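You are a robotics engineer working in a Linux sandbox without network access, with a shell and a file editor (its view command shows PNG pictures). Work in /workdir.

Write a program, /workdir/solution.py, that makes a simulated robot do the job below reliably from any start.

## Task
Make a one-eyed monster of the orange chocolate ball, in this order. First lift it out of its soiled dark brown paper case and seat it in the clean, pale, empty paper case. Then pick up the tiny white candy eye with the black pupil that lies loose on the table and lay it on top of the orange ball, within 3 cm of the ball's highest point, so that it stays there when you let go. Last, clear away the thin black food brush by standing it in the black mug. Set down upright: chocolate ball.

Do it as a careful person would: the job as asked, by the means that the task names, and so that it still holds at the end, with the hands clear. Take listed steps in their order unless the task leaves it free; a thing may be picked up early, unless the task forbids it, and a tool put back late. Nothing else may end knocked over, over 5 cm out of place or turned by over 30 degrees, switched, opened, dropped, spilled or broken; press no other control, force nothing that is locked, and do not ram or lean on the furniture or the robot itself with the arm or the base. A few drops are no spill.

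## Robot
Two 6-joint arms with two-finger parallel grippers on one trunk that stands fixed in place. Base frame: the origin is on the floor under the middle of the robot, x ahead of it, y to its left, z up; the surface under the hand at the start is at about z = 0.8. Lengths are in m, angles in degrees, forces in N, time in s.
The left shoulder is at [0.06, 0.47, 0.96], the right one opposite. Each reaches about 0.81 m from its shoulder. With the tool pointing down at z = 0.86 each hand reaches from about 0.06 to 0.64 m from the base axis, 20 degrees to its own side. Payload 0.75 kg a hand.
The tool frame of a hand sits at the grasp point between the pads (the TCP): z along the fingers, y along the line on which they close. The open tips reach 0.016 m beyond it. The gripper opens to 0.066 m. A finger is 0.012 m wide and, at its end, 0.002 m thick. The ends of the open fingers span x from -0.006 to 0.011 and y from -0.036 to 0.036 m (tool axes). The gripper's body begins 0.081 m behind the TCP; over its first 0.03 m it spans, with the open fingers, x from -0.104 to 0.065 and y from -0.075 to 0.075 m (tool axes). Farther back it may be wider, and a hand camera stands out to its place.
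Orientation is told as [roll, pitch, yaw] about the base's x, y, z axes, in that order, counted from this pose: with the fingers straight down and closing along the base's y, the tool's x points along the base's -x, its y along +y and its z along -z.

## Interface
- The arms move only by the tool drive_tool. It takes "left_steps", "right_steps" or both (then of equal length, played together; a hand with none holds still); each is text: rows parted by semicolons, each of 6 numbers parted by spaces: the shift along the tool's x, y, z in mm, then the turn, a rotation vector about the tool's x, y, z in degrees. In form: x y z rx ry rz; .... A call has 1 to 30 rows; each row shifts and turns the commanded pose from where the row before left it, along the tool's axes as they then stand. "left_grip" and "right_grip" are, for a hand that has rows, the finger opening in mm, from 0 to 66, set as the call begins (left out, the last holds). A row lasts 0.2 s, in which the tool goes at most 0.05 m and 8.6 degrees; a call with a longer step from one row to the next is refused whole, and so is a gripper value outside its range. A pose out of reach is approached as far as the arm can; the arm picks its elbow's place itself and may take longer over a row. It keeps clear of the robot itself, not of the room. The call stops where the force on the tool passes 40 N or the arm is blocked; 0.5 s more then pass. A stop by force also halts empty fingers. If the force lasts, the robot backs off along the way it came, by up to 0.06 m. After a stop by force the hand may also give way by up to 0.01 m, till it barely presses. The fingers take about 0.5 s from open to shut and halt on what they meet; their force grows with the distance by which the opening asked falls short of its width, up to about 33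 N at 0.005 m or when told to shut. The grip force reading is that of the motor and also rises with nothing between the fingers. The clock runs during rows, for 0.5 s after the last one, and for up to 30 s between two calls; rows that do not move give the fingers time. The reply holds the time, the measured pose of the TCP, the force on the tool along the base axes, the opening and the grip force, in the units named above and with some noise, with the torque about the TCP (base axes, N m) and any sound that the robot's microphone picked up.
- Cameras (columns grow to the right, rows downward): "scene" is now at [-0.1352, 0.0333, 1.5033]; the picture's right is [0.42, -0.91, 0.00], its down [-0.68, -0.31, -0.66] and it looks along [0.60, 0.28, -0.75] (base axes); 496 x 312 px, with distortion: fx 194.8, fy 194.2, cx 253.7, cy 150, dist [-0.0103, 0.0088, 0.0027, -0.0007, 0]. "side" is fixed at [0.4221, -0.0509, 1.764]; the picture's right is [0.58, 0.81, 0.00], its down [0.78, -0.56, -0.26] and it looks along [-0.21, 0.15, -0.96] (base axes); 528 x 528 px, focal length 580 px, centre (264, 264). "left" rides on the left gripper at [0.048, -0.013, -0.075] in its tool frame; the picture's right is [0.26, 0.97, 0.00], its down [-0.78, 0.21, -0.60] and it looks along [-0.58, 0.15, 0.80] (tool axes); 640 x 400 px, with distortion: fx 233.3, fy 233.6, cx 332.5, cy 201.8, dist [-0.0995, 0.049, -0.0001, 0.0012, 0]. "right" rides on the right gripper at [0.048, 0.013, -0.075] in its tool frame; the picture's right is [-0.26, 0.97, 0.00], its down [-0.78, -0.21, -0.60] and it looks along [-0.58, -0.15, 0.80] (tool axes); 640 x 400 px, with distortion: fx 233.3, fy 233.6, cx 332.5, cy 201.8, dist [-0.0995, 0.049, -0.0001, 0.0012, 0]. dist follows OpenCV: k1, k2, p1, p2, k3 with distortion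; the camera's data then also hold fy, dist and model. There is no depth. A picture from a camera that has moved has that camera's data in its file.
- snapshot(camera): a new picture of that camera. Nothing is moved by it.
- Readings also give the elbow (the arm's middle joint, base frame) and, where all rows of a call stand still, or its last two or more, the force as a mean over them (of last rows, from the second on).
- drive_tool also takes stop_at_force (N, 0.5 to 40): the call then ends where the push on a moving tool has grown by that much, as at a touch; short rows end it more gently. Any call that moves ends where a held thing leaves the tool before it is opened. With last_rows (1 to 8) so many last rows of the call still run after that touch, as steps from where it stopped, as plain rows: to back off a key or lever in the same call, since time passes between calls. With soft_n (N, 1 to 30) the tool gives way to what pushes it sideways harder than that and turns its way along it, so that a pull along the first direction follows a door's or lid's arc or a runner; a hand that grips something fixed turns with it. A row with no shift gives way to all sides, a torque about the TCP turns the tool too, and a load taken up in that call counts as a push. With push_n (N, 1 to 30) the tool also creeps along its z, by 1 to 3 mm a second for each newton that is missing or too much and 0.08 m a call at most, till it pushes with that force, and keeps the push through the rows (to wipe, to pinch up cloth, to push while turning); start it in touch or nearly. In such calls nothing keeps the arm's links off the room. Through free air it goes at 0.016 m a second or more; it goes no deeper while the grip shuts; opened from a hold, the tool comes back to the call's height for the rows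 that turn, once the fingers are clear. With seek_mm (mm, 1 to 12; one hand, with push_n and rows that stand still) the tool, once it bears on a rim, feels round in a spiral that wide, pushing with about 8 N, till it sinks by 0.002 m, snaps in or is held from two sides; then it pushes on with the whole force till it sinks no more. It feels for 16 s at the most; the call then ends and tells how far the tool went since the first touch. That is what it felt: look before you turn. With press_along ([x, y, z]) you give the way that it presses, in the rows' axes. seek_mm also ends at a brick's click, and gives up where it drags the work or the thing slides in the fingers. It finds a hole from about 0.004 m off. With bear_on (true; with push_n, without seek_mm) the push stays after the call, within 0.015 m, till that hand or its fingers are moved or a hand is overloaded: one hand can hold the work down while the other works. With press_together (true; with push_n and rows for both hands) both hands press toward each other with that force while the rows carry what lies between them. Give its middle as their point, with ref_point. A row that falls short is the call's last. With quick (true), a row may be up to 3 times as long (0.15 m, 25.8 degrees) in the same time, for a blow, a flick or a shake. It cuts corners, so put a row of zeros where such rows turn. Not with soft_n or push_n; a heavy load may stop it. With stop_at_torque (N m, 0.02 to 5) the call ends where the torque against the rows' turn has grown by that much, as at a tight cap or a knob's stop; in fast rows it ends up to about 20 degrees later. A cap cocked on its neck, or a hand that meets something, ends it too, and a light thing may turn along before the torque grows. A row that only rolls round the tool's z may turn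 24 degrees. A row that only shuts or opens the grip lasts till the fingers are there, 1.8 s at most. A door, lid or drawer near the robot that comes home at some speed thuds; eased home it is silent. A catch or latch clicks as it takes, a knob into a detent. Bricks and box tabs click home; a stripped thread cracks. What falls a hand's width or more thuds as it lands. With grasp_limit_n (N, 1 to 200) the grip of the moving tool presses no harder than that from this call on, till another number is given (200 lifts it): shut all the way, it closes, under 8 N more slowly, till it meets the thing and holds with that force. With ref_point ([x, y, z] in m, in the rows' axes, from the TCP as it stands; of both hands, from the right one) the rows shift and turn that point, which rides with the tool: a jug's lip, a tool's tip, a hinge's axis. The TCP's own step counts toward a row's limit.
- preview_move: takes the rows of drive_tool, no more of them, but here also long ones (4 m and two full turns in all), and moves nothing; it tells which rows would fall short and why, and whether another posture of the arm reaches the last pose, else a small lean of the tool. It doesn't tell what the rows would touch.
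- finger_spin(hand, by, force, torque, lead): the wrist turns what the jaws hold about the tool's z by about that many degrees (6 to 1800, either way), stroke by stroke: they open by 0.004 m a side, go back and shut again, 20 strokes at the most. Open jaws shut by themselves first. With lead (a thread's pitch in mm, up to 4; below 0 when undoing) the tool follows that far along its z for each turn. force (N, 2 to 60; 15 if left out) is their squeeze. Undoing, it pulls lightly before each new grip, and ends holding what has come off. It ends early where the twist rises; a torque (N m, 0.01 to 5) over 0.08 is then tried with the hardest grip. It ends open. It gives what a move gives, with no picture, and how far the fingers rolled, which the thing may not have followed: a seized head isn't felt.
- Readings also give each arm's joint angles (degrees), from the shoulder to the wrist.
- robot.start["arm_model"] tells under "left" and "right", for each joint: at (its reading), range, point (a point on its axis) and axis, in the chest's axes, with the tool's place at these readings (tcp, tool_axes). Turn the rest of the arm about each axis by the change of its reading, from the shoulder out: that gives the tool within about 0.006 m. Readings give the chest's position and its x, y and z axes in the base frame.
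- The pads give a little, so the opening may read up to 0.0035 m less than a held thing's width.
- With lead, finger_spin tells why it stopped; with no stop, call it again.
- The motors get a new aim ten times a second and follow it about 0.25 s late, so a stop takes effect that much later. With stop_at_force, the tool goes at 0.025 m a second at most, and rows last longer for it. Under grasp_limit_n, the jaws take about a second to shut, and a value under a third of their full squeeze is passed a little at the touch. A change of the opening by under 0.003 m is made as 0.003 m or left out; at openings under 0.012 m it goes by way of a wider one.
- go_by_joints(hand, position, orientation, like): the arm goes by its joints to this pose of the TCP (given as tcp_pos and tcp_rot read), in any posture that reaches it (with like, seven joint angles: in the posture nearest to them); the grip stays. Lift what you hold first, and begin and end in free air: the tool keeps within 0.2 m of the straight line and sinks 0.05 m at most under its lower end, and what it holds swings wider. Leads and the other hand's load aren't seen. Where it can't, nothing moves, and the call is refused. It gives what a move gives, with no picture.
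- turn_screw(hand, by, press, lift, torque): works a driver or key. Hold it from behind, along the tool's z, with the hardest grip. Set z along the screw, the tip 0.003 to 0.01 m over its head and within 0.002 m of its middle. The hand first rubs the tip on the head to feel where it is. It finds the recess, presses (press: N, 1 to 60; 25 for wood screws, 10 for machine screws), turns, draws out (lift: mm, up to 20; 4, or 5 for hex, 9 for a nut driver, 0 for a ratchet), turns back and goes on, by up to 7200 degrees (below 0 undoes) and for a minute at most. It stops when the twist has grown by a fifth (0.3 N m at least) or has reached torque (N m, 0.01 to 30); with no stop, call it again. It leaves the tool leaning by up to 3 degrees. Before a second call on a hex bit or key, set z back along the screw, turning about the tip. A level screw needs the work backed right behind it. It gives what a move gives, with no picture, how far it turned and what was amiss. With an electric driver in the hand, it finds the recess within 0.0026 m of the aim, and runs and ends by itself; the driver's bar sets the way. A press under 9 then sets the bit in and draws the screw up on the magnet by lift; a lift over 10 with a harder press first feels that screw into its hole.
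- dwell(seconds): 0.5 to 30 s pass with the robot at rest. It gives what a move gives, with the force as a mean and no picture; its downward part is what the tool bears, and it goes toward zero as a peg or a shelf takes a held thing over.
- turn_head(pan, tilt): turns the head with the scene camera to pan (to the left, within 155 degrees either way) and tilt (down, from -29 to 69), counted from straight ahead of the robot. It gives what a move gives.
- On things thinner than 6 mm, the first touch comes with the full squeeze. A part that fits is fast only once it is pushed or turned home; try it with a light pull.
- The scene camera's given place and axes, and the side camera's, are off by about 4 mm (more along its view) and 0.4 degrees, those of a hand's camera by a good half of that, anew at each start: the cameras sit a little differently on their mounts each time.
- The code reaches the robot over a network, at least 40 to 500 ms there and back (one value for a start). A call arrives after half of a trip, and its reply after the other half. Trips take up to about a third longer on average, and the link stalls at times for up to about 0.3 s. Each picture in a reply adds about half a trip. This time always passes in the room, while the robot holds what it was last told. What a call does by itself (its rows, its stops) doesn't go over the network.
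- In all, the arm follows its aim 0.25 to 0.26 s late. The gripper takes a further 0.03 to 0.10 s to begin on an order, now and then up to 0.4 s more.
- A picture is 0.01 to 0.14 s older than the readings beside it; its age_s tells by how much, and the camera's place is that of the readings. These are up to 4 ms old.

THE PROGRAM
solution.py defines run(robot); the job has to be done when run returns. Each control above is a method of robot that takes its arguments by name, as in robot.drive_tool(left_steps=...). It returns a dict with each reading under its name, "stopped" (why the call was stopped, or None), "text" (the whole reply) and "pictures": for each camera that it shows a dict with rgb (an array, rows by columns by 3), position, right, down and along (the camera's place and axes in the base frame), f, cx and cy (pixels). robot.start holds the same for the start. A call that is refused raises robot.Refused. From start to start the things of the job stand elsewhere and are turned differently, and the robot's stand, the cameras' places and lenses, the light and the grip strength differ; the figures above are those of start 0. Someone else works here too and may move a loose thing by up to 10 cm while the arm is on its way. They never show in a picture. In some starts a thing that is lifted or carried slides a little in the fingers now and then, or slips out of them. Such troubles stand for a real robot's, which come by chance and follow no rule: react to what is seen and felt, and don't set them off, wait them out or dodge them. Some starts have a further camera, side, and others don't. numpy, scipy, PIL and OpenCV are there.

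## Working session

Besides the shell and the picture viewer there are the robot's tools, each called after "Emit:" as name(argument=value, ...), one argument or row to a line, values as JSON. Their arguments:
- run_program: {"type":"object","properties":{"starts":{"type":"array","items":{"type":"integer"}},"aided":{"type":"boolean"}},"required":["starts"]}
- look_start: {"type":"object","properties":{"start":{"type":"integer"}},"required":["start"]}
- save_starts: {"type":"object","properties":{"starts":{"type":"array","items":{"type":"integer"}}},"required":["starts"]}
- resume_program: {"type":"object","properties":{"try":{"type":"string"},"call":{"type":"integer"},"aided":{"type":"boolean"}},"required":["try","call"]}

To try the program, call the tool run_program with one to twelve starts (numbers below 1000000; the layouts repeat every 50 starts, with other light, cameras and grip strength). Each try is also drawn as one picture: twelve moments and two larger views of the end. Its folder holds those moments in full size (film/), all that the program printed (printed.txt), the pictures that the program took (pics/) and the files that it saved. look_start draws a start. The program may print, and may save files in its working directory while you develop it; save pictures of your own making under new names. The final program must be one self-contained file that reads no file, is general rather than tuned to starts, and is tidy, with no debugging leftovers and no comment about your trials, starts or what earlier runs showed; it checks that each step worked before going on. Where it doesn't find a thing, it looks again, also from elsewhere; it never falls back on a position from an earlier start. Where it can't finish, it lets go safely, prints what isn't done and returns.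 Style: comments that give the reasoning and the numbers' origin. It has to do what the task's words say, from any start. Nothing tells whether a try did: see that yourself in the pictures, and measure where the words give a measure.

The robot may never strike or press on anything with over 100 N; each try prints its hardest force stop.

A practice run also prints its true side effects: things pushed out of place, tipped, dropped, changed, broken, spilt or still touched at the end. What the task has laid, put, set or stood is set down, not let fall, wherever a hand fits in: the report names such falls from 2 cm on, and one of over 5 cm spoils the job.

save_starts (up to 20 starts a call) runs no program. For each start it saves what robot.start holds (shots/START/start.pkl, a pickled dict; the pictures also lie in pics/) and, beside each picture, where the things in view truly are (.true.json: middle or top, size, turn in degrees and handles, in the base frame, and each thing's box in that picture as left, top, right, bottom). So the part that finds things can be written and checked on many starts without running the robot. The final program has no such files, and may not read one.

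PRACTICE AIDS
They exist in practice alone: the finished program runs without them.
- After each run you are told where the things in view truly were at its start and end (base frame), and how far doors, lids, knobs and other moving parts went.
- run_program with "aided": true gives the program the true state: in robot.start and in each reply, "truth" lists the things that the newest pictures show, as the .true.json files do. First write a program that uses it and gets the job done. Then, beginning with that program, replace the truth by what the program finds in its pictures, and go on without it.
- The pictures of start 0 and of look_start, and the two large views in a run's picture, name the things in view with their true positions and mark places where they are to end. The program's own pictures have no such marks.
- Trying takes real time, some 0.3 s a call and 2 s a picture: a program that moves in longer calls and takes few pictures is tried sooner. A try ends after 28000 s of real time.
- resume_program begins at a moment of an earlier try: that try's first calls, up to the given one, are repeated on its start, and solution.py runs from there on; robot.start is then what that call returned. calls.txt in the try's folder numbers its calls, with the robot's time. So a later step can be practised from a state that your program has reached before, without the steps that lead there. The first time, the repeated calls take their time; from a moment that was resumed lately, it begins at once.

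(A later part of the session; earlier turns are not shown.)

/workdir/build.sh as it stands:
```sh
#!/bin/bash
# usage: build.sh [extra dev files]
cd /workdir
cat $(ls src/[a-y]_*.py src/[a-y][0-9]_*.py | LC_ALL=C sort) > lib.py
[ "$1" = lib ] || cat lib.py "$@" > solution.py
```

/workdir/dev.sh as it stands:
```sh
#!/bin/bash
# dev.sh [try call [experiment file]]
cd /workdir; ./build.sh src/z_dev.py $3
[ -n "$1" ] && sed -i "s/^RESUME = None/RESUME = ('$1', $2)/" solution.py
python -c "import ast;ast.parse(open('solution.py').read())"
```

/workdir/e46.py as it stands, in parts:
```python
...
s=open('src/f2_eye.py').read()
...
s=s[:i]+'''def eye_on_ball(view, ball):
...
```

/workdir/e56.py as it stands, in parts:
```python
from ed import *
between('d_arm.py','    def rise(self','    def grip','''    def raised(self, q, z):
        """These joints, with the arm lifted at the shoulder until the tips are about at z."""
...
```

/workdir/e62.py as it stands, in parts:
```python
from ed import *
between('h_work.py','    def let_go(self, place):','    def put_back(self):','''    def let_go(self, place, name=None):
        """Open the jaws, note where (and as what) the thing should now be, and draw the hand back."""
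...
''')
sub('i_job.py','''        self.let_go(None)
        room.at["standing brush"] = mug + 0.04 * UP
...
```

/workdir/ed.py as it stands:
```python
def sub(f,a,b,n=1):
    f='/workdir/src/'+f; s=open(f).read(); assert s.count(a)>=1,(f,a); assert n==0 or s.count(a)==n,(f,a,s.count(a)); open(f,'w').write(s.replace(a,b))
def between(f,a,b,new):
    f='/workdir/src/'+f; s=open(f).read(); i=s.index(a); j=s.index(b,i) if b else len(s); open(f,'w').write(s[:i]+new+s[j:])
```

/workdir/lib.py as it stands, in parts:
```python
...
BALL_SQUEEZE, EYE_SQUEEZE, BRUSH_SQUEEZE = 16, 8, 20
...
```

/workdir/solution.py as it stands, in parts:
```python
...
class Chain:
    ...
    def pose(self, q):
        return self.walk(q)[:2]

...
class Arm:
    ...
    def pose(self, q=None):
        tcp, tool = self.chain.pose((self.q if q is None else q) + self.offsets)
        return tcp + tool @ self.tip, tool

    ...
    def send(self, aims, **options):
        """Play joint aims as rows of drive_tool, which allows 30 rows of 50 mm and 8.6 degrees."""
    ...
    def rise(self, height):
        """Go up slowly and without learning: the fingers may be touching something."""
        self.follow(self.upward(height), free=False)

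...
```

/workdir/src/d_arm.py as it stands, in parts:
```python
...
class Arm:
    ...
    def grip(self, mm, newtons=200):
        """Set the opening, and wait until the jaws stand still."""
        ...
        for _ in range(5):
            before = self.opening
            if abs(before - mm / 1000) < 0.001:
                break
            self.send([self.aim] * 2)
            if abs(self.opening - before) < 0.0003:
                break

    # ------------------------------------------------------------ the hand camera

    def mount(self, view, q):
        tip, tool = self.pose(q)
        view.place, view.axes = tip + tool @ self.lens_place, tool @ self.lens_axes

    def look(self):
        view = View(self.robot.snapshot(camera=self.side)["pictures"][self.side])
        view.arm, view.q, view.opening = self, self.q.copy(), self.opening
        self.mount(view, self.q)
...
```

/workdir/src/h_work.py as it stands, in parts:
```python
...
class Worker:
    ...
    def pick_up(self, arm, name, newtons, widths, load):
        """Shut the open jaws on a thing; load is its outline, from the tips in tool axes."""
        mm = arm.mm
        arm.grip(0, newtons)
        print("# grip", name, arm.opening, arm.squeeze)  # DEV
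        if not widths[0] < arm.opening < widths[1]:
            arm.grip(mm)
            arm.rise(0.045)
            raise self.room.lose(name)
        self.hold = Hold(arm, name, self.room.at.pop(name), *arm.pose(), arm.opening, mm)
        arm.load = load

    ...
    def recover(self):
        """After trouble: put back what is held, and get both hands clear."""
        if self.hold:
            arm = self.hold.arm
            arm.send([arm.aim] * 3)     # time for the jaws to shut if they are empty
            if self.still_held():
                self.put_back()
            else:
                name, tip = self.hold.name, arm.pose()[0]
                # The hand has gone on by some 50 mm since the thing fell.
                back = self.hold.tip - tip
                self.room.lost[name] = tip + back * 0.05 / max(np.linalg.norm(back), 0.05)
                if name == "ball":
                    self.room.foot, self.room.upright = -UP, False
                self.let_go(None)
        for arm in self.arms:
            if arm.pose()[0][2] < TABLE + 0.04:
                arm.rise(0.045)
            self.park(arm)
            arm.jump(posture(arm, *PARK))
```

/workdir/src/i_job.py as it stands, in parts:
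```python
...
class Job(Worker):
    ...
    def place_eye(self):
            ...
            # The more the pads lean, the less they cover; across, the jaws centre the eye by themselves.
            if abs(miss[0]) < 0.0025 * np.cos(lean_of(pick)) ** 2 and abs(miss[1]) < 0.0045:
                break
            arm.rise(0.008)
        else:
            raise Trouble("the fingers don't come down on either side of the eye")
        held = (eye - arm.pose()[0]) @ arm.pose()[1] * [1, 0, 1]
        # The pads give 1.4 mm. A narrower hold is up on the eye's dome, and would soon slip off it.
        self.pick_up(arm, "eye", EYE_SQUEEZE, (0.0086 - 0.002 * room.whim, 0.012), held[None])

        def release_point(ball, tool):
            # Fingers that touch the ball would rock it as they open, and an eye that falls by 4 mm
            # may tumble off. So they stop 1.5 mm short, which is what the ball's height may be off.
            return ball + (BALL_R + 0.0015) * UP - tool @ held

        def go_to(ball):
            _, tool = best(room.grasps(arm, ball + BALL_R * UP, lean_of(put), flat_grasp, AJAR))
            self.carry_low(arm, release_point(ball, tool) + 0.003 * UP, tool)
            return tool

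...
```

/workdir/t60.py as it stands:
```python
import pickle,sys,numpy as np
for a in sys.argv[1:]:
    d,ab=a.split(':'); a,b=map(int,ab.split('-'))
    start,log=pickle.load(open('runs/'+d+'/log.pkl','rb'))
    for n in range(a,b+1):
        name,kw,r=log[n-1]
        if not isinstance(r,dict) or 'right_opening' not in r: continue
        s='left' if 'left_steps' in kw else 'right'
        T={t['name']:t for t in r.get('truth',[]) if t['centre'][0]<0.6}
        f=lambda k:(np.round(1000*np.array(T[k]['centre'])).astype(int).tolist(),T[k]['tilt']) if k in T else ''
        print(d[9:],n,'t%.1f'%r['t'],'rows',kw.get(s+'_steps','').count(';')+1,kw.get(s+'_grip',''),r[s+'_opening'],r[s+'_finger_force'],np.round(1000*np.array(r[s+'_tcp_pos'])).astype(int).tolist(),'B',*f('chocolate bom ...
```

```bash
cd /workdir && cat > x5.py <<'E'

def EXP(job):
    arm = job.hold.arm
    def say(t): print(t, arm.opening, arm.squeeze, 1000 * arm.pose()[0], [(np.round(1000*np.array(t['centre']),1), t['tilt']) for t in last[0].get('truth', []) if t['name'] == 'candy eye'])
    last = [{}]
    take = arm.take
    def take2(r): last[0] = r; take(r)
    arm.take = take2
    arm.send([arm.aim] * 2); say('start')
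    aim = 1000 * arm.opening + arm.squeeze / 16 - 0.75
    print('aim', aim)
    arm.send([arm.aim] * 4, **{arm.side + '_grip': aim, 'grasp_limit_n': 200}); say('relaxed')
    print(last[0]['text'][:200].replace('\n', ' | '))
    arm.send([arm.aim] * 4); say('wait')
    arm.rise(0.012); say('up')
    arm.send([arm.aim] * 4); say('wait')
E
./dev.sh 028_start0 77 x5.py && sed -i 's/\[-700:\]/[-1100:]/' solution.py
```

```text
(no output)
```

Emit:
resume_program(
  try="028_start0",
  call=77,
  aided=true,
)

```text
start 0: the program ran to its end; ended at 183 s after 5 calls; force stops 0; side effects: candy eye is still touched; picture: runs/029_start0/film.png
truly, at the start (base frame, m): chocolate bomb middle [0.43, -0.09, 0.833], turned -90.0 degrees; paper case middle [0.421, 0.115, 0.814], turned 43.0 degrees; candy eye middle [0.28, 0.016, 0.802], turned 102.0 degrees; food brush middle [0.287, 0.038, 0.803], turned -180.0 degrees; mug middle [0.373, 0.266, 0.847], turned 5.0 degrees; soiled paper case middle [0.43, -0.09, 0.814], turned -90.0 degrees; skeleton hand ornament middle [0.648, 0.218, 0.821], turned -90.0 degrees; left eye of the bomb middle [0.655, 0.06, 0.866], turned -79.0 degrees; right eye of the bomb middle [0.663, 0.043, 0.866], turned -116.0 degrees; left table drawer middle [0.471, 0.37, 0.683], slid to 0.0 (shut 0.0, open 0.36); chocolate bomb with eyes middle [0.661, 0.053, 0.833], turned -90.0 degrees
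truly, at the end (base frame, m): chocolate bomb middle [0.418, 0.116, 0.833], turned -37.0 degrees; paper case middle [0.421, 0.115, 0.814], turned 43.0 degrees; candy eye middle [0.277, 0.014, 0.816], turned 96.0 degrees; food brush middle [0.287, 0.038, 0.803], turned -180.0 degrees; mug middle [0.373, 0.266, 0.847], turned 5.0 degrees; soiled paper case middle [0.43, -0.089, 0.814], turned -89.0 degrees; round piping nozzle middle [0.522, -0.394, 0.814], turned -4.0 degrees; round-tip piping bag middle [0.519, -0.488, 0.82]; right table drawer middle [0.471, -0.27, 0.683], slid to 0.0 (shut 0.0, open 0.36); left eye of the bomb middle [0.655, 0.06, 0.866], turned -79.0 degrees; chocolate bomb with eyes middle [0.661, 0.053, 0.833], turned -90.0 degrees; paper case of the bomb with eyes middle [0.662, 0.05, 0.815], turned -70.0 degrees; right eye of the bomb middle [0.663, 0.043, 0.866], turned -116.0 degrees; grass piping nozzle middle [0.601, -0.394, 0.814], turned -177.0 degrees; grass-tip piping bag middle [0.602, -0.488, 0.821]; left table drawer middle [0.471, 0.37, 0.683], slid to 0.0 (shut 0.0, open 0.36)
truly, parts that move: left table drawer slides from 0 (shut) to 360 (open) mm: 0 at the start, 0 to 0 on the way, 0 at the end; right table drawer slides from 0 (shut) to 360 (open) mm: 0 at the start, 0 to 0 on the way, 0 at the end
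 78 start 0.009 17.8 [279.03   8.99 802.22] [(array([275.,  14., 802.]), 1)]
 78 aim 9.3625
 79 relaxed 0.0093 15.7 [279.22   8.54 802.34] [(array([275.,  13., 802.]), 0)]
 79 t: 177.6 | left_tcp_pos: [0.2797, 0.0167, 0.8185] | left_tcp_rot: [-0.7, -8.2, -85.3] | left_contact_force: [0.8, -2.3, -0.4] | left_mean force: [1.01, -2.29, 0.77] | left_wrist_torque: [0.05, 0.03, 0.01] | left_
 80 wait 0.0099 2.4 [279.02   9.08 802.31] [(array([275.,  14., 802.]), 1)]
 81 up 0.0099 2.7 [280.67   9.53 815.4 ] [(array([276.,  15., 816.]), 1)]
 82 wait 0.0099 2.5 [280.98   9.1  816.22] [(array([277.,  14., 816.]), 1)]
```

```bash
cd /workdir && cp -r src /tmp/src_e62 && cat > e63.py <<'E'
from ed import *
sub('d_arm.py','''    # ------------------------------------------------------------ the hand camera
''','''    def ease(self, newtons):
        """Slacken a hold. The pads give 1 mm for 16 N, the motor 1 mm for 6.6 N; it takes 2 s."""
        mm = 1000 * self.opening + (self.squeeze - newtons) / 16 - newtons / 6.6
        self.send([self.aim] * 12, **{self.side + "_grip": mm, "grasp_limit_n": 200})
        print("# eased", mm, self.opening, self.squeeze)  # DEV

    # ------------------------------------------------------------ the hand camera
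''')
sub('h_work.py','''        arm.grip(0, newtons)
        print("# grip"''','''        arm.grip(0, newtons)
        if arm.opening > widths[1]:     # their friction on the table may have stalled them
            arm.grip(0, newtons + 12)
        print("# grip"''')
sub('h_work.py','''            arm.send([arm.aim] * 3)     # time for the jaws to shut if they are empty
''','''            arm.grip(0, BALL_SQUEEZE)   # the jaws shut if they are empty
''')
sub('i_job.py','''0.012), held[None])
''','''0.012), held[None])
        # The first bite is up to 20 N. Slipping out of that, the eye would shoot off like a pip.
        arm.ease(4)
''')
E
python e63.py && ./dev.sh
```

```text
(no output)
```

Emit:
run_program(
  starts=[3,8,13,15,19,23,31,51,65,80],
  aided=true,
)

```text
start 3: the program ran to its end; ended at 245 s after 141 calls; force stops 0; side effects: none; picture: runs/030_start3/film.png
truly, at the start (base frame, m): chocolate bomb middle [0.43, -0.09, 0.833], turned -90.0 degrees; paper case middle [0.397, 0.07, 0.814], turned 30.0 degrees; candy eye middle [0.249, -0.105, 0.802], turned -56.0 degrees; food brush middle [0.318, 0.017, 0.803], turned -85.0 degrees; mug middle [0.38, 0.238, 0.847], turned -156.0 degrees; soiled paper case middle [0.43, -0.09, 0.814], turned -90.0 degrees; skeleton hand ornament middle [0.648, 0.218, 0.821], turned -90.0 degrees; chocolate bomb with eyes middle [0.661, 0.053, 0.833], turned -90.0 degrees
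truly, at the end (base frame, m): chocolate bomb middle [0.4, 0.069, 0.833], turned -78.0 degrees; paper case middle [0.397, 0.07, 0.814], turned 30.0 degrees; candy eye middle [0.401, 0.065, 0.867], turned -33.0 degrees; food brush middle [0.401, 0.264, 0.874], turned -105.0 degrees; mug middle [0.38, 0.237, 0.847], turned -156.0 degrees; round piping nozzle middle [0.522, -0.394, 0.814], turned -4.0 degrees; round-tip piping bag middle [0.519, -0.488, 0.82]; soiled paper case middle [0.43, -0.09, 0.814], turned -90.0 degrees; grass piping nozzle middle [0.601, -0.394, 0.814], turned -177.0 degrees; candle remote middle [0.58, 0.57, 0.807], turned -90.0 degrees; grass-tip piping bag middle [0.602, -0.488, 0.821]; left table drawer middle [0.471, 0.37, 0.683], slid to 0.0 (shut 0.0, open 0.36); right table drawer middle [0.471, -0.27, 0.683], slid to 0.0 (shut 0.0, open 0.36); sponge middle [0.545, 0.72, 0.816]
truly, parts that move: right table drawer slides from 0 (shut) to 360 (open) mm: 0 at the start, 0 to 0 on the way, 0 at the end; left table drawer slides from 0 (shut) to 360 (open) mm: 0 at the start, 0 to 0 on the way, 0 at the end; remote off button slides from 0 (shut) to 2 (open) mm: -0 at the start, -0 to -0 on the way, -0 at the end; remote on button slides from 0 (shut) to 2 (open) mm: -0 at the start, -0 to -0 on the way, -0 at the end; string lights switch slides from -12 (shut) to 0 (open) mm: -0 at the start, -0 to -0 on the way, -0 at the end
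140 All done.

start 8: the program ran to its end; ended at 248 s after 130 calls; force stops 0; side effects: none; picture: runs/030_start8/film.png
truly, at the start (base frame, m): chocolate bomb middle [0.43, -0.14, 0.833], turned -90.0 degrees; paper case middle [0.397, -0.017, 0.814], turned -96.0 degrees; candy eye middle [0.299, -0.144, 0.802], turned 12.0 degrees; food brush middle [0.287, -0.022, 0.803], turned -106.0 degrees; mug middle [0.403, 0.171, 0.847], turned -98.0 degrees; soiled paper case middle [0.43, -0.14, 0.814], turned -90.0 degrees; round piping nozzle middle [0.522, -0.444, 0.814], turned -4.0 degrees; short flameless candle middle [0.698, -0.238, 0.875], turned -50.0 degrees; right table drawer middle [0.471, -0.32, 0.683], slid to 0.0 (shut 0.0, open 0.36); grass piping nozzle middle [0.601, -0.444, 0.814], turned -177.0 degrees; round-tip piping bag middle [0.519, -0.538, 0.82]; right eye of the bomb middle [0.663, -0.007, 0.866], turned -116.0 degrees; left eye of the bomb middle [0.655, 0.01, 0.866], turned -79.0 degrees
truly, at the end (base frame, m): chocolate bomb middle [0.395, -0.018, 0.833], turned -78.0 degrees; paper case middle [0.397, -0.017, 0.814], turned -96.0 degrees; candy eye middle [0.394, -0.018, 0.867], turned 15.0 degrees; food brush middle [0.416, 0.207, 0.875], turned -118.0 degrees; mug middle [0.403, 0.171, 0.847], turned -98.0 degrees; round piping nozzle middle [0.522, -0.444, 0.814], turned -4.0 degrees; soiled paper case middle [0.43, -0.14, 0.814], turned -90.0 degrees; remote off button middle [0.566, 0.52, 0.815], slid to -0.0 (shut 0.0, open 0.002); round-tip piping bag middle [0.519, -0.538, 0.82]; candle remote middle [0.58, 0.52, 0.807], turned -90.0 degrees; remote on button middle [0.601, 0.52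, 0.815], slid to -0.0 (shut 0.0, open 0.002); grass piping nozzle middle [0.601, -0.444, 0.814], turned -177.0 degrees; sponge middle [0.545, 0.67, 0.816]; right table drawer middle [0.471, -0.32, 0.683], slid to 0.0 (shut 0.0, open 0.36); grass-tip piping bag middle [0.602, -0.538, 0.821]; left table drawer middle [0.471, 0.32, 0.683], slid to 0.0 (shut 0.0, open 0.36)
truly, parts that move: right table drawer slides from 0 (shut) to 360 (open) mm: 0 at the start, 0 to 0 on the way, 0 at the end; remote on button slides from 0 (shut) to 2 (open) mm: -0 at the start, -0 to -0 on the way, -0 at the end; left table drawer slides from 0 (shut) to 360 (open) mm: 0 at the start, 0 to 0 on the way, 0 at the end; remote off button slides from 0 (shut) to 2 (open) mm: -0 at the start, -0 to -0 on the way, -0 at the end; dial turns from 0 (shut) to 355 (open) degrees: 0 at the start, 0 to 0 on the way, 0 at the end; string lights switch slides from -12 (shut) to 0 (open) mm: -0 at the start, -0 to -0 on the way, -0 at the end
129 All done.

start 13: the program ran to its end; ended at 604 s after 296 calls; force stops 0; side effects: none; picture: runs/030_start13/film.png
truly, at the start (base frame, m): chocolate bomb middle [0.48, -0.09, 0.833], turned -90.0 degrees; paper case middle [0.476, 0.03, 0.814], turned -179.0 degrees; candy eye middle [0.303, -0.085, 0.802], turned 169.0 degrees; food brush middle [0.334, 0.063, 0.803], turned -120.0 degrees; mug middle [0.467, 0.153, 0.847], turned 66.0 degrees; soiled paper case middle [0.48, -0.09, 0.814], turned -90.0 degrees; round-tip piping bag middle [0.569, -0.488, 0.82]; teaspoon middle [0.63, -0.67, 0.807], turned 0.0 degrees
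truly, at the end (base frame, m): chocolate bomb middle [0.475, 0.03, 0.833], turned -82.0 degrees; paper case middle [0.476, 0.03, 0.814], turned -179.0 degrees; candy eye middle [0.476, 0.03, 0.867], turned 111.0 degrees; food brush middle [0.468, 0.127, 0.869], turned -67.0 degrees; mug middle [0.467, 0.153, 0.847], turned 66.0 degrees; round piping nozzle middle [0.572, -0.394, 0.814], turned -4.0 degrees; round-tip piping bag middle [0.569, -0.488, 0.82]; soiled paper case middle [0.48, -0.09, 0.814], turned -90.0 degrees; grass piping nozzle middle [0.651, -0.394, 0.814], turned -177.0 degrees; candle remote middle [0.63, 0.57, 0.807], turned -90.0 degrees; right table drawer middle [0.521, -0.27, 0.683], slid to 0.0 (shut 0.0, open 0.36)
truly, parts that move: right table drawer slides from 0 (shut) to 360 (open) mm: 0 at the start, 0 to 0 on the way, 0 at the end; left table drawer slides from 0 (shut) to 360 (open) mm: 0 at the start, 0 to 0 on the way, 0 at the end; remote off button slides from 0 (shut) to 2 (open) mm: -0 at the start, -0 to -0 on the way, -0 at the end; remote on button slides from 0 (shut) to 2 (open) mm: -0 at the start, -0 to -0 on the way, -0 at the end; string lights switch slides from -12 (shut) to 0 (open) mm: -0 at the start, -0 to -0 on the way, -0 at the end
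 80 Trouble: the left arm was stopped: stopped in row 15 (left hand): the held thing left the tool; the commanded pose is now the measured one
109 Trouble: the eye may have stood on its edge
125 Trouble: the eye has moved
135 Trouble: the eye isn't where it was
156 Trouble: the eye may have stood on its edge
173 Trouble: the eye may have stood on its edge
195 Trouble: the eye may have stood on its edge
214 Trouble: the eye may have stood on its edge
257 Trouble: the brush isn't where it was
295 All done.

start 15: the program ran to its end; ended at 271 s after 162 calls; force stops 0; side effects: none; picture: runs/030_start15/film.png
truly, at the start (base frame, m): chocolate bomb middle [0.43, -0.04, 0.833], turned -90.0 degrees; paper case middle [0.436, 0.088, 0.814], turned 172.0 degrees; candy eye middle [0.344, 0.017, 0.802], turned -32.0 degrees; food brush middle [0.353, 0.149, 0.803], turned 100.0 degrees; mug middle [0.418, 0.361, 0.847], turned -73.0 degrees; soiled paper case middle [0.43, -0.04, 0.814], turned -90.0 degrees
truly, at the end (base frame, m): chocolate bomb middle [0.435, 0.089, 0.833], turned -82.0 degrees; paper case middle [0.436, 0.088, 0.814], turned 172.0 degrees; candy eye middle [0.436, 0.086, 0.867], turned -16.0 degrees; food brush middle [0.415, 0.399, 0.875], turned -101.0 degrees; mug middle [0.418, 0.361, 0.847], turned -73.0 degrees; round piping nozzle middle [0.522, -0.344, 0.814], turned -4.0 degrees; round-tip piping bag middle [0.519, -0.438, 0.82]; grass piping nozzle middle [0.601, -0.344, 0.814], turned -177.0 degrees; grass-tip piping bag middle [0.602, -0.438, 0.821]; soiled paper case middle [0.43, -0.04, 0.814], turned -90.0 degrees; candle remote middle [0.58, 0.62, 0.807], turned -90.0 degrees; left table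 drawer middle [0.471, 0.42, 0.683], slid to 0.0 (shut 0.0, open 0.36); right table drawer middle [0.471, -0.22, 0.683], slid to 0.0 (shut 0.0, open 0.36)
truly, parts that move: right table drawer slides from 0 (shut) to 360 (open) mm: 0 at the start, 0 to 0 on the way, 0 at the end; left table drawer slides from 0 (shut) to 360 (open) mm: 0 at the start, 0 to 0 on the way, 0 at the end; remote on button slides from 0 (shut) to 2 (open) mm: -0 at the start, -0 to -0 on the way, -0 at the end; string lights switch slides from -12 (shut) to 0 (open) mm: -0 at the start, -0 to -0 on the way, -0 at the end; remote off button slides from 0 (shut) to 2 (open) mm: -0 at the start, -0 to -0 on the way, -0 at the end
 73 Trouble: the eye isn't where it was
161 All done.

start 19: the program ran to its end; ended at 414 s after 195 calls; force stops 0; side effects: none; picture: runs/030_start19/film.png
truly, at the start (base frame, m): chocolate bomb middle [0.43, -0.09, 0.833], turned -90.0 degrees; paper case middle [0.42, 0.07, 0.814], turned 166.0 degrees; candy eye middle [0.312, -0.129, 0.802], turned -104.0 degrees; food brush middle [0.351, 0.138, 0.803], turned 92.0 degrees; mug middle [0.368, 0.29, 0.847], turned -167.0 degrees; soiled paper case middle [0.43, -0.09, 0.814], turned -90.0 degrees; left eye of the bomb middle [0.655, 0.06, 0.866], turned -79.0 degrees; right eye of the bomb middle [0.663, 0.043, 0.866], turned -116.0 degrees; skeleton hand ornament middle [0.648, 0.218, 0.821], turned -90.0 degrees; chocolate bomb with eyes middle [0.661, 0.053, 0.833], turned -90.0 degrees; paper case of the bomb with eyes middle [0.662, 0.05, 0.815], turned -70.0 degrees
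truly, at the end (base frame, m): chocolate bomb middle [0.42, 0.069, 0.833], turned -80.0 degrees; paper case middle [0.419, 0.069, 0.814], turned 167.0 degrees; candy eye middle [0.421, 0.069, 0.867], turned -63.0 degrees; food brush middle [0.395, 0.314, 0.876], turned -116.0 degrees; mug middle [0.368, 0.29, 0.847], turned -167.0 degrees; round piping nozzle middle [0.522, -0.394, 0.814], turned -4.0 degrees; round-tip piping bag middle [0.519, -0.488, 0.82]; soiled paper case middle [0.43, -0.09, 0.814], turned -90.0 degrees; grass piping nozzle middle [0.601, -0.394, 0.814], turned -177.0 degrees; candle remote middle [0.58, 0.57, 0.807], turned -90.0 degrees; grass-tip piping bag middle [0.602, -0.488, 0.821]; right table drawer middle [0.471, -0.27, 0.683], slid to 0.0 (shut 0.0, open 0.36); left table drawer middle [0.471, 0.37, 0.683], slid to 0.0 (shut 0.0, open 0.36); sponge middle [0.545, 0.72, 0.816]
truly, parts that move: right table drawer slides from 0 (shut) to 360 (open) mm: 0 at the start, 0 to 0 on the way, 0 at the end; left table drawer slides from 0 (shut) to 360 (open) mm: 0 at the start, 0 to 0 on the way, 0 at the end; remote off button slides from 0 (shut) to 2 (open) mm: -0 at the start, -0 to -0 on the way, -0 at the end; remote on button slides from 0 (shut) to 2 (open) mm: -0 at the start, -0 to -0 on the way, -0 at the end; string lights switch slides from -12 (shut) to 0 (open) mm: -0 at the start, -0 to -0 on the way, -0 at the end
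112 Trouble: the right arm was stopped: stopped in row 3 (right hand): the held thing left the tool; the commanded pose is now the measured one
194 All done.

start 23: the program ran to its end; ended at 215 s after 124 calls; force stops 0; side effects: none; picture: runs/030_start23/film.png
truly, at the start (base frame, m): chocolate bomb middle [0.48, -0.04, 0.833], turned -90.0 degrees; paper case middle [0.49, 0.082, 0.814], turned 10.0 degrees; food brush middle [0.364, 0.17, 0.803], turned -17.0 degrees; mug middle [0.445, 0.294, 0.847], turned 96.0 degrees; soiled paper case middle [0.48, -0.04, 0.814], turned -90.0 degrees; left eye of the bomb middle [0.705, 0.11, 0.866], turned -79.0 degrees
truly, at the end (base frame, m): chocolate bomb middle [0.491, 0.082, 0.833], turned -82.0 degrees; paper case middle [0.49, 0.082, 0.814], turned 10.0 degrees; candy eye middle [0.492, 0.081, 0.867], turned 140.0 degrees; food brush middle [0.453, 0.296, 0.875], turned -109.0 degrees; mug middle [0.445, 0.294, 0.847], turned 96.0 degrees; round piping nozzle middle [0.572, -0.344, 0.814], turned -4.0 degrees; round-tip piping bag middle [0.569, -0.438, 0.82]; grass piping nozzle middle [0.651, -0.344, 0.814], turned -177.0 degrees; grass-tip piping bag middle [0.652, -0.438, 0.821]; left table drawer middle [0.521, 0.42, 0.683], slid to 0.0 (shut 0.0, open 0.36); soiled paper case middle [0.48, -0.04, 0.814], turned -90.0 degrees
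truly, parts that move: left table drawer slides from 0 (shut) to 360 (open) mm: 0 at the start, 0 to 0 on the way, 0 at the end; right table drawer slides from 0 (shut) to 360 (open) mm: 0 at the start, 0 to 0 on the way, 0 at the end; remote off button slides from 0 (shut) to 2 (open) mm: -0 at the start, -0 to -0 on the way, -0 at the end; remote on button slides from 0 (shut) to 2 (open) mm: -0 at the start, -0 to -0 on the way, -0 at the end
123 All done.

start 31: the program ran to its end; ended at 245 s after 140 calls; force stops 0; side effects: none; picture: runs/030_start31/film.png
truly, at the start (base frame, m): chocolate bomb middle [0.43, -0.14, 0.833], turned -90.0 degrees; paper case middle [0.408, 0.101, 0.814], turned 28.0 degrees; candy eye middle [0.461, -0.073, 0.802], turned 107.0 degrees; food brush middle [0.315, 0.003, 0.803], turned 177.0 degrees; mug middle [0.392, 0.231, 0.847], turned -177.0 degrees; soiled paper case middle [0.43, -0.14, 0.814], turned -90.0 degrees
truly, at the end (base frame, m): chocolate bomb middle [0.408, 0.099, 0.833], turned -53.0 degrees; paper case middle [0.408, 0.101, 0.814], turned 28.0 degrees; candy eye middle [0.443, 0.199, 0.802], turned 70.0 degrees; food brush middle [0.315, 0.003, 0.803], turned 177.0 degrees; mug middle [0.299, 0.241, 0.847], turned -176.0 degrees; round piping nozzle middle [0.522, -0.444, 0.814], turned -4.0 degrees; soiled paper case middle [0.43, -0.14, 0.814], turned -90.0 degrees; round-tip piping bag middle [0.519, -0.538, 0.82]; candle remote middle [0.58, 0.52, 0.807], turned -90.0 degrees; grass piping nozzle middle [0.601, -0.444, 0.814], turned -177.0 degrees; sponge middle [0.545, 0.67, 0.816]; right table drawer middle [0.471, -0.32, 0.683], slid to 0.0 (shut 0.0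, open 0.36); grass-tip piping bag middle [0.602, -0.538, 0.821]; left table drawer middle [0.471, 0.32, 0.683], slid to 0.0 (shut 0.0, open 0.36)
truly, parts that move: right table drawer slides from 0 (shut) to 360 (open) mm: 0 at the start, 0 to 0 on the way, 0 at the end; left table drawer slides from 0 (shut) to 360 (open) mm: 0 at the start, 0 to 0 on the way, 0 at the end; remote off button slides from 0 (shut) to 2 (open) mm: -0 at the start, -0 to -0 on the way, -0 at the end; dial turns from 0 (shut) to 355 (open) degrees: 0 at the start, 0 to 0 on the way, 0 at the end; remote on button slides from 0 (shut) to 2 (open) mm: -0 at the start, -0 to -0 on the way, -0 at the end; string lights switch slides from -12 (shut) to 0 (open) mm: -0 at the start, -0 to -0 on the way, -0 at the end
o its place
117 Trouble: neither hand can take the eye to its place
119 Trouble: neither hand can take the eye to its place
121 Trouble: neither hand can take the eye to its place
123 Trouble: neither hand can take the eye to its place
125 Trouble: neither hand can take the eye to its place
127 Trouble: neither hand can take the eye to its place
129 Trouble: neither hand can take the eye to its place
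131 Trouble: neither hand can take the eye to its place
133 Trouble: neither hand can take the eye to its place
135 Trouble: neither hand can take the eye to its place
137 Trouble: neither hand can take the eye to its place
139 Not done: laying the eye on the ball; standing the brush in the mug

start 51: the program ran to its end; ended at 320 s after 178 calls; force stops 0; side effects: none; picture: runs/030_start51/film.png
truly, at the start (base frame, m): chocolate bomb middle [0.48, -0.09, 0.833], turned -90.0 degrees; paper case middle [0.458, 0.07, 0.814], turned -174.0 degrees; candy eye middle [0.445, -0.008, 0.802], turned -169.0 degrees; food brush middle [0.322, 0.027, 0.803], turned -125.0 degrees; mug middle [0.464, 0.215, 0.847], turned 43.0 degrees; soiled paper case middle [0.48, -0.09, 0.814], turned -90.0 degrees
truly, at the end (base frame, m): chocolate bomb middle [0.462, 0.07, 0.833], turned -79.0 degrees; paper case middle [0.46, 0.069, 0.814], turned -175.0 degrees; candy eye middle [0.503, -0.039, 0.802], turned -179.0 degrees; food brush middle [0.322, 0.027, 0.803], turned -125.0 degrees; mug middle [0.464, 0.215, 0.847], turned 43.0 degrees; round piping nozzle middle [0.572, -0.394, 0.814], turned -4.0 degrees; round-tip piping bag middle [0.569, -0.488, 0.82]; soiled paper case middle [0.48, -0.09, 0.814], turned -90.0 degrees; candle remote middle [0.63, 0.57, 0.807], turned -90.0 degrees; grass piping nozzle middle [0.651, -0.394, 0.814], turned -177.0 degrees; left table drawer middle [0.521, 0.37, 0.683], slid to 0.0 (shut 0.0, open 0.36); right table drawer middle [0.521, -0.27, 0.683], slid to 0.0 (shut 0.0, open 0.36)
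truly, parts that move: right table drawer slides from 0 (shut) to 360 (open) mm: 0 at the start, 0 to 0 on the way, 0 at the end; left table drawer slides from 0 (shut) to 360 (open) mm: 0 at the start, 0 to 0 on the way, 0 at the end; remote off button slides from 0 (shut) to 2 (open) mm: -0 at the start, -0 to -0 on the way, -0 at the end; remote on button slides from 0 (shut) to 2 (open) mm: -0 at the start, -0 to -0 on the way, -0 at the end; string lights switch slides from -12 (shut) to 0 (open) mm: -0 at the start, -0 to -0 on the way, -0 at the end
o its place
155 Trouble: neither hand can take the eye to its place
157 Trouble: neither hand can take the eye to its place
159 Trouble: neither hand can take the eye to its place
161 Trouble: neither hand can take the eye to its place
163 Trouble: neither hand can take the eye to its place
165 Trouble: neither hand can take the eye to its place
167 Trouble: neither hand can take the eye to its place
169 Trouble: neither hand can take the eye to its place
171 Trouble: neither hand can take the eye to its place
173 Trouble: neither hand can take the eye to its place
175 Trouble: neither hand can take the eye to its place
177 Not done: laying the eye on the ball; standing the brush in the mug

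start 65: the program ran to its end; ended at 240 s after 127 calls; force stops 0; side effects: none; picture: runs/030_start65/film.png
truly, at the start (base frame, m): chocolate bomb middle [0.43, -0.04, 0.833], turned -90.0 degrees; paper case middle [0.436, 0.088, 0.814], turned 172.0 degrees; candy eye middle [0.344, 0.017, 0.802], turned -32.0 degrees; food brush middle [0.353, 0.149, 0.803], turned 100.0 degrees; mug middle [0.418, 0.361, 0.847], turned -73.0 degrees; soiled paper case middle [0.43, -0.04, 0.814], turned -90.0 degrees
truly, at the end (base frame, m): chocolate bomb middle [0.435, 0.088, 0.833], turned -81.0 degrees; paper case middle [0.436, 0.088, 0.814], turned 172.0 degrees; candy eye middle [0.436, 0.087, 0.867], turned -17.0 degrees; food brush middle [0.415, 0.399, 0.875], turned -102.0 degrees; mug middle [0.418, 0.361, 0.847], turned -73.0 degrees; round piping nozzle middle [0.522, -0.344, 0.814], turned -4.0 degrees; round-tip piping bag middle [0.519, -0.438, 0.82]; grass piping nozzle middle [0.601, -0.344, 0.814], turned -177.0 degrees; grass-tip piping bag middle [0.602, -0.438, 0.821]; soiled paper case middle [0.43, -0.04, 0.814], turned -90.0 degrees; candle remote middle [0.58, 0.62, 0.807], turned -90.0 degrees; left table drawer middle [0.471, 0.42, 0.683], slid to 0.0 (shut 0.0, open 0.36); right table drawer middle [0.471, -0.22, 0.683], slid to 0.0 (shut 0.0, open 0.36)
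truly, parts that move: right table drawer slides from 0 (shut) to 360 (open) mm: 0 at the start, 0 to 0 on the way, 0 at the end; left table drawer slides from 0 (shut) to 360 (open) mm: 0 at the start, 0 to 0 on the way, 0 at the end; remote on button slides from 0 (shut) to 2 (open) mm: -0 at the start, -0 to -0 on the way, -0 at the end; remote off button slides from 0 (shut) to 2 (open) mm: -0 at the start, -0 to -0 on the way, -0 at the end
126 All done.

start 80: the program ran to its end; ended at 230 s after 133 calls; force stops 0; side effects: none; picture: runs/030_start80/film.png
truly, at the start (base frame, m): chocolate bomb middle [0.43, -0.09, 0.833], turned -90.0 degrees; paper case middle [0.401, 0.09, 0.814], turned -148.0 degrees; candy eye middle [0.284, -0.066, 0.802], turned 5.0 degrees; food brush middle [0.277, 0.038, 0.803], turned -56.0 degrees; mug middle [0.304, 0.211, 0.847], turned 168.0 degrees; soiled paper case middle [0.43, -0.09, 0.814], turned -90.0 degrees
truly, at the end (base frame, m): chocolate bomb middle [0.4, 0.087, 0.833], turned -78.0 degrees; paper case middle [0.401, 0.09, 0.814], turned -148.0 degrees; candy eye middle [0.403, 0.085, 0.867], turned 24.0 degrees; food brush middle [0.332, 0.226, 0.875], turned -118.0 degrees; mug middle [0.304, 0.211, 0.847], turned 168.0 degrees; round piping nozzle middle [0.522, -0.394, 0.814], turned -4.0 degrees; round-tip piping bag middle [0.519, -0.488, 0.82]; soiled paper case middle [0.43, -0.09, 0.814], turned -90.0 degrees; grass piping nozzle middle [0.601, -0.394, 0.814], turned -177.0 degrees; candle remote middle [0.58, 0.57, 0.807], turned -90.0 degrees; grass-tip piping bag middle [0.602, -0.488, 0.821]; left table drawer middle [0.471, 0.37, 0.683], slid to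 0.0 (shut 0.0, open 0.36); right table drawer middle [0.471, -0.27, 0.683], slid to 0.0 (shut 0.0, open 0.36); sponge middle [0.545, 0.72, 0.816]
truly, parts that move: right table drawer slides from 0 (shut) to 360 (open) mm: 0 at the start, 0 to 0 on the way, 0 at the end; left table drawer slides from 0 (shut) to 360 (open) mm: 0 at the start, 0 to 0 on the way, 0 at the end; remote on button slides from 0 (shut) to 2 (open) mm: -0 at the start, -0 to -0 on the way, -0 at the end; remote off button slides from 0 (shut) to 2 (open) mm: -0 at the start, -0 to -0 on the way, -0 at the end; string lights switch slides from -12 (shut) to 0 (open) mm: -0 at the start, -0 to -0 on the way, -0 at the end
132 All done.
```

```bash
cd /workdir && grep -H "eased" runs/030*/out.txt | cut -c10-70; for s in 31 51; do echo == $s; grep -v "# touch" runs/030_start$s/out.txt | grep -E "eye|Trouble|over ball|mug" | cut -c1-150 | sed -n '4,32p' | grep -v neither; done; timeout 400 python t73.py | grep ^030
```

```text
start13/out.txt: 79 # eased 9.206439393939394 0.0099 2.9
start13/out.txt:243 # eased 9.218939393939394 0.009 23.4
start15/out.txt:110 # eased 9.312689393939394 0.009 32.8
start19/out.txt: 91 # eased 9.193939393939393 0.0098 3.2
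start19/out.txt:146 # eased 9.556439393939394 0.0098 8.8
start23/out.txt: 81 # eased 8.968939393939394 0.0097 4.6
start3/out.txt: 94 # eased 9.418939393939395 0.01 2.9
start31/out.txt: 86 # eased 8.906439393939394 0.009 8.1
start51/out.txt: 81 # eased 8.775189393939394 0.0089 12.1
start51/out.txt:114 # eased 9.237689393939394 0.0107 1.7
start65/out.txt: 83 # eased 9.275189393939394 0.0099 3.4
start8/out.txt: 81 # eased 9.418939393939393 0.0099 3.6
start80/out.txt: 88 # eased 8.787689393939395 0.0086 32.8
== 31
 37 # mug contrast 0.8499192756707428
 40 # sight mug [array([ 0., -1.,  0.])]
 40 # mug contrast 0.8591789607971395
 63 # plan eye right 19.999999999999996 0.23624715814436292 30 10
 68 # sight mug [array([0., 1., 0.])]
 68 # mug contrast 0.8743212544856483
 72 # sight eye [array([-0.24,  0.82,  0.  ])]
 73 # sight mug [array([ 0., -1.,  0.])]
 73 # mug contrast 0.8666421712740944
 76 # sight eye [array([ 0.97,  0.64, -0.  ])]
 83 # eye miss [ 0.78  1.27 -0.28] 801.4744705523761 [np.float64(0.47241657972335815), np.float64(0.5250874757766724)]
 85 # grip eye 0.0093 7.4
 90 # over ball [-0.56  0.22 -0.92] False
 95 # eye on ball 0.02465576 [-9.84 -6.01 34.11]
 97 # eye on ball 0.030755103 [-11.65  -9.83  32.61]
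 99 # eye on ball 0.02655074 [ -2.85 -15.64  32.3 ]
101 # search eye [np.float64(0.2884251934289932), array([439.35, 200.19, 804.  ])]
== 51
 37 # mug contrast 0.9115709020098608
 40 # sight mug [array([ 2., -1.,  0.])]
 40 # mug contrast 0.8946282568883834
 60 # plan eye left 20.0 0.6477285239527882 20 0
 64 # sight mug [array([-1., -3.,  0.])]
 64 # mug contrast 0.8965914565513363
 68 # sight eye [array([-0.31, -1.25,  0.  ])]
 69 # sight mug [array([-1., -2.,  0.])]
 69 # mug contrast 0.9115752970378584
 71 # sight eye [array([-0.85,  0.09,  0.  ])]
 78 # eye miss [-0.44  0.99  0.16] 800.2113340174861 [np.float64(0.44763606786727905), np.float64(0.4943068027496338)]
 80 # grip eye 0.0089 11.7
 82 Trouble: the left arm was stopped: stopped in row 4 (left hand): the held thing left the tool; the commanded pose is now the measured one
 90 # search eye [np.float64(0.6185179525613784), array([448.4, -11.4, 804. ])]
 90 # plan eye left 20.0 0.6903648781299981 20 0
 94 # sight mug [array([-1., -3.,  0.])]
 94 # mug contrast 0.8968129046125651
 98 # sight eye [array([-0.61, -1.52, -0.  ])]
 99 # sight mug [array([-1., -1.,  0.])]
 99 # mug contrast 0.9111480942569745
101 # sight eye [array([-0.15, -0.27, -0.  ])]
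111 # eye miss [ 0.6   1.06 -0.22] 800.2230008636018 [np.float64(0.4507809281349182), np.float64(0.543178379535675)]
113 # grip eye 0.0092 14.3
119 # over ball [-2.56  0.59 -0.26] False
122 # over ball [1.3  2.16 0.3 ] False
126 # eye on ball 0.03691545 [-9.85 -5.02 34.26]
128 # eye on ball 0.03400722 [-10.71  -9.86  32.93]
131 # eye on ball 0.036642283 [  1.05 -13.81  33.23]
134 # search eye [np.float64(0.37399213910102846), array([441.38,  -3.82, 804.  ])]
```

```bash
cd /workdir && for a in 15:109-116 80:87-94 31:85-93 51:80-83 51:113-124 13:78-82 19:108-114; do python t60.py 030_start$a | cut -c1-120; done
```

```text
15 109 t182.0 rows 2  0.0095 10.7 [289, 45, 818] B [435, 89, 833] 0 E [285, 41, 802] 3 
15 110 t185.0 rows 12 9.312689393939394 0.009 32.8 [289, 45, 819] B [435, 89, 833] 0 E [285, 41, 802] 3 
15 111 t188.6 rows 15  0.009 33.0 [437, 94, 888] B [435, 89, 833] 0 E [434, 91, 873] 3 
15 113 t190.2 rows 4  0.009 32.5 [440, 92, 889] B [435, 89, 833] 0 E [437, 88, 873] 3 
15 114 t191.3 rows 3  0.009 32.5 [441, 90, 887] B [435, 89, 833] 0 E [438, 86, 871] 3 
15 115 t192.5 rows 3  0.009 32.8 [441, 90, 887] B [435, 89, 833] 0 E [438, 86, 871] 3 
15 116 t193.7 rows 3  0.0087 32.1 [441, 89, 885] B [435, 89, 833] 0 E [439, 86, 869] 3 
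80 87 t155.4 rows 2  0.0089 11.9 [275, -78, 821] B [400, 87, 833] 0 E [280, -68, 802] 1 
80 88 t158.4 rows 12 8.787689393939395 0.0086 32.8 [276, -79, 821] B [400, 87, 833] 0 E [281, -69, 802] 1 
80 89 t162.3 rows 16  0.0086 33.0 [396, 77, 890] B [400, 87, 833] 0 E [398, 84, 872] 1 
80 91 t163.9 rows 4  0.0086 32.9 [398, 77, 891] B [400, 87, 833] 0 E [400, 85, 873] 1 
80 92 t165.1 rows 3  0.0086 32.7 [399, 78, 889] B [400, 87, 833] 0 E [401, 86, 871] 1 
80 93 t166.2 rows 3  0.0086 33.1 [399, 78, 886] B [400, 87, 833] 0 E [401, 86, 869] 1 
80 94 t167.8 rows 4 24 0.0236 0.2 [399, 79, 884] B [400, 87, 833] 0 E [403, 85, 867] 6 
31 85 t158.4 rows 2  0.0093 7.4 [462, -73, 816] B [408, 99, 833] 0 E [462, -73, 802] 0 
31 86 t162.2 rows 12 8.906439393939394 0.009 8.1 [462, -73, 817] B [408, 99, 833] 0 E [462, -73, 802] 0 
31 87 t166.0 rows 16  0.009 8.3 [406, 94, 884] B [408, 99, 833] 0 E [407, 96, 870] 9 
31 89 t167.8 rows 5  0.009 7.9 [407, 98, 883] B [408, 99, 833] 0 E [408, 100, 870] 9 
31 90 t168.9 rows 3  0.009 7.7 [407, 98, 881] B [408, 99, 833] 0 E [408, 100, 867] 5 
31 91 t170.9 rows 4 24 0.024 0.0 [407, 99, 882] B [412, 97, 835] 6 E [415, 98, 868] 6 
31 92 t173.7 rows 11  0.024 0.1 [406, 98, 927] B [408, 99, 833] 0 E [443, 199, 802] 0 
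31 93 t179.0 rows 24  0.024 0.0 [302, -358, 1063] B [408, 99, 833] 0 E [443, 199, 802] 0 
51 80 t153.4 rows 2  0.0089 11.7 [446, -10, 818] B [462, 70, 833] 0 E [445, -9, 802] 0 
51 81 t156.5 rows 12 8.775189393939394 0.0089 12.1 [446, -10, 818] B [462, 70, 833] 0 E [445, -9, 802] 0 
51 82 t157.9 rows 13  0.0118 0.0 [446, -9, 834] B [462, 70, 833] 0 E [443, -10, 802] 0 row 4 (left hand): the held thing
51 83 t159.8 rows 4 0 0.0 19.2 [445, -10, 834] B [462, 70, 833] 0 E [443, -10, 802] 0 
51 113 t212.3 rows 2  0.0092 14.3 [446, -12, 818] B [462, 70, 833] 0 E [443, -12, 802] 0 
51 114 t215.3 rows 12 9.237689393939394 0.0107 1.7 [446, -12, 818] B [462, 70, 833] 0 E [443, -12, 802] 0 
51 115 t218.6 rows 13  0.0085 0.0 [463, 70, 884] B [462, 70, 833] 0 E [436, -1, 802] 0 
51 117 t220.4 rows 4  0.0085 0.1 [463, 70, 884] B [462, 70, 833] 0 E [436, -1, 802] 0 
51 118 t221.7 rows 3  0.0085 0.0 [462, 69, 883] B [462, 70, 833] 0 E [436, -1, 802] 0 
51 119 t222.9 rows 3  0.0085 0.1 [461, 69, 882] B [462, 70, 833] 0 E [436, -1, 802] 0 
51 120 t224.5 rows 5  0.0085 0.1 [464, 70, 884] B [462, 70, 833] 0 E [436, -1, 802] 0 
51 121 t225.8 rows 3  0.0085 0.0 [465, 71, 884] B [462, 70, 833] 0 E [436, -1, 802] 0 
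51 122 t227.0 rows 3  0.0085 0.0 [465, 71, 883] B [462, 70, 833] 0 E [436, -1, 802] 0 
51 123 t228.5 rows 4 24 0.0244 0.1 [465, 71, 881] B [462, 70, 833] 0 E [436, -1, 802] 0 
51 124 t231.3 rows 11  0.0244 0.0 [465, 73, 923] B [462, 70, 833] 0 E [436, -1, 802] 0 
13 78 t148.2 rows 2  0.0092 13.8 [311, -77, 816] B [475, 30, 833] 0 E [306, -84, 802] 2 
13 79 t151.2 rows 12 9.206439393939394 0.0099 2.9 [311, -77, 816] B [475, 30, 833] 0 E [306, -84, 802] 1 
13 80 t154.9 rows 17  0.0085 0.1 [449, 20, 882] B [475, 30, 833] 0 E [376, 38, 805] 104 row 15 (left hand): the held thi
13 81 t156.6 rows 4 0 0.0 14.0 [448, 20, 881] B [475, 30, 833] 0 E [376, 37, 805] 103 
13 82 t158.2 rows 4 24 0.024 0.0 [448, 20, 882] B [475, 30, 833] 0 E [376, 37, 805] 103 
19 108 t235.1 rows 3  0.0098 2.6 [417, 75, 900] B [420, 69, 833] 0 E [421, 71, 879] 1 
19 109 t236.4 rows 2  0.0098 2.8 [417, 75, 901] B [420, 69, 833] 0 E [421, 70, 880] 1 
19 110 t238.3 rows 5  0.0092 1.6 [415, 74, 907] B [420, 69, 833] 0 E [419, 70, 885] 5 
19 111 t239.9 rows 3  0.0092 1.4 [416, 75, 908] B [420, 69, 833] 0 E [420, 72, 886] 5 
19 112 t242.1 rows 3  0.0092 1.5 [417, 75, 907] B [420, 69, 833] 0 E [421, 71, 885] 5 row 3 (right hand): the held thing
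19 113 t244.1 rows 4 0 0.0 23.8 [417, 75, 907] B [420, 69, 833] 0 E [511, 119, 802] 180 
19 114 t246.2 rows 4 24 0.0241 0.1 [417, 75, 906] B [420, 69, 833] 0 E [511, 119, 802] 180 
```

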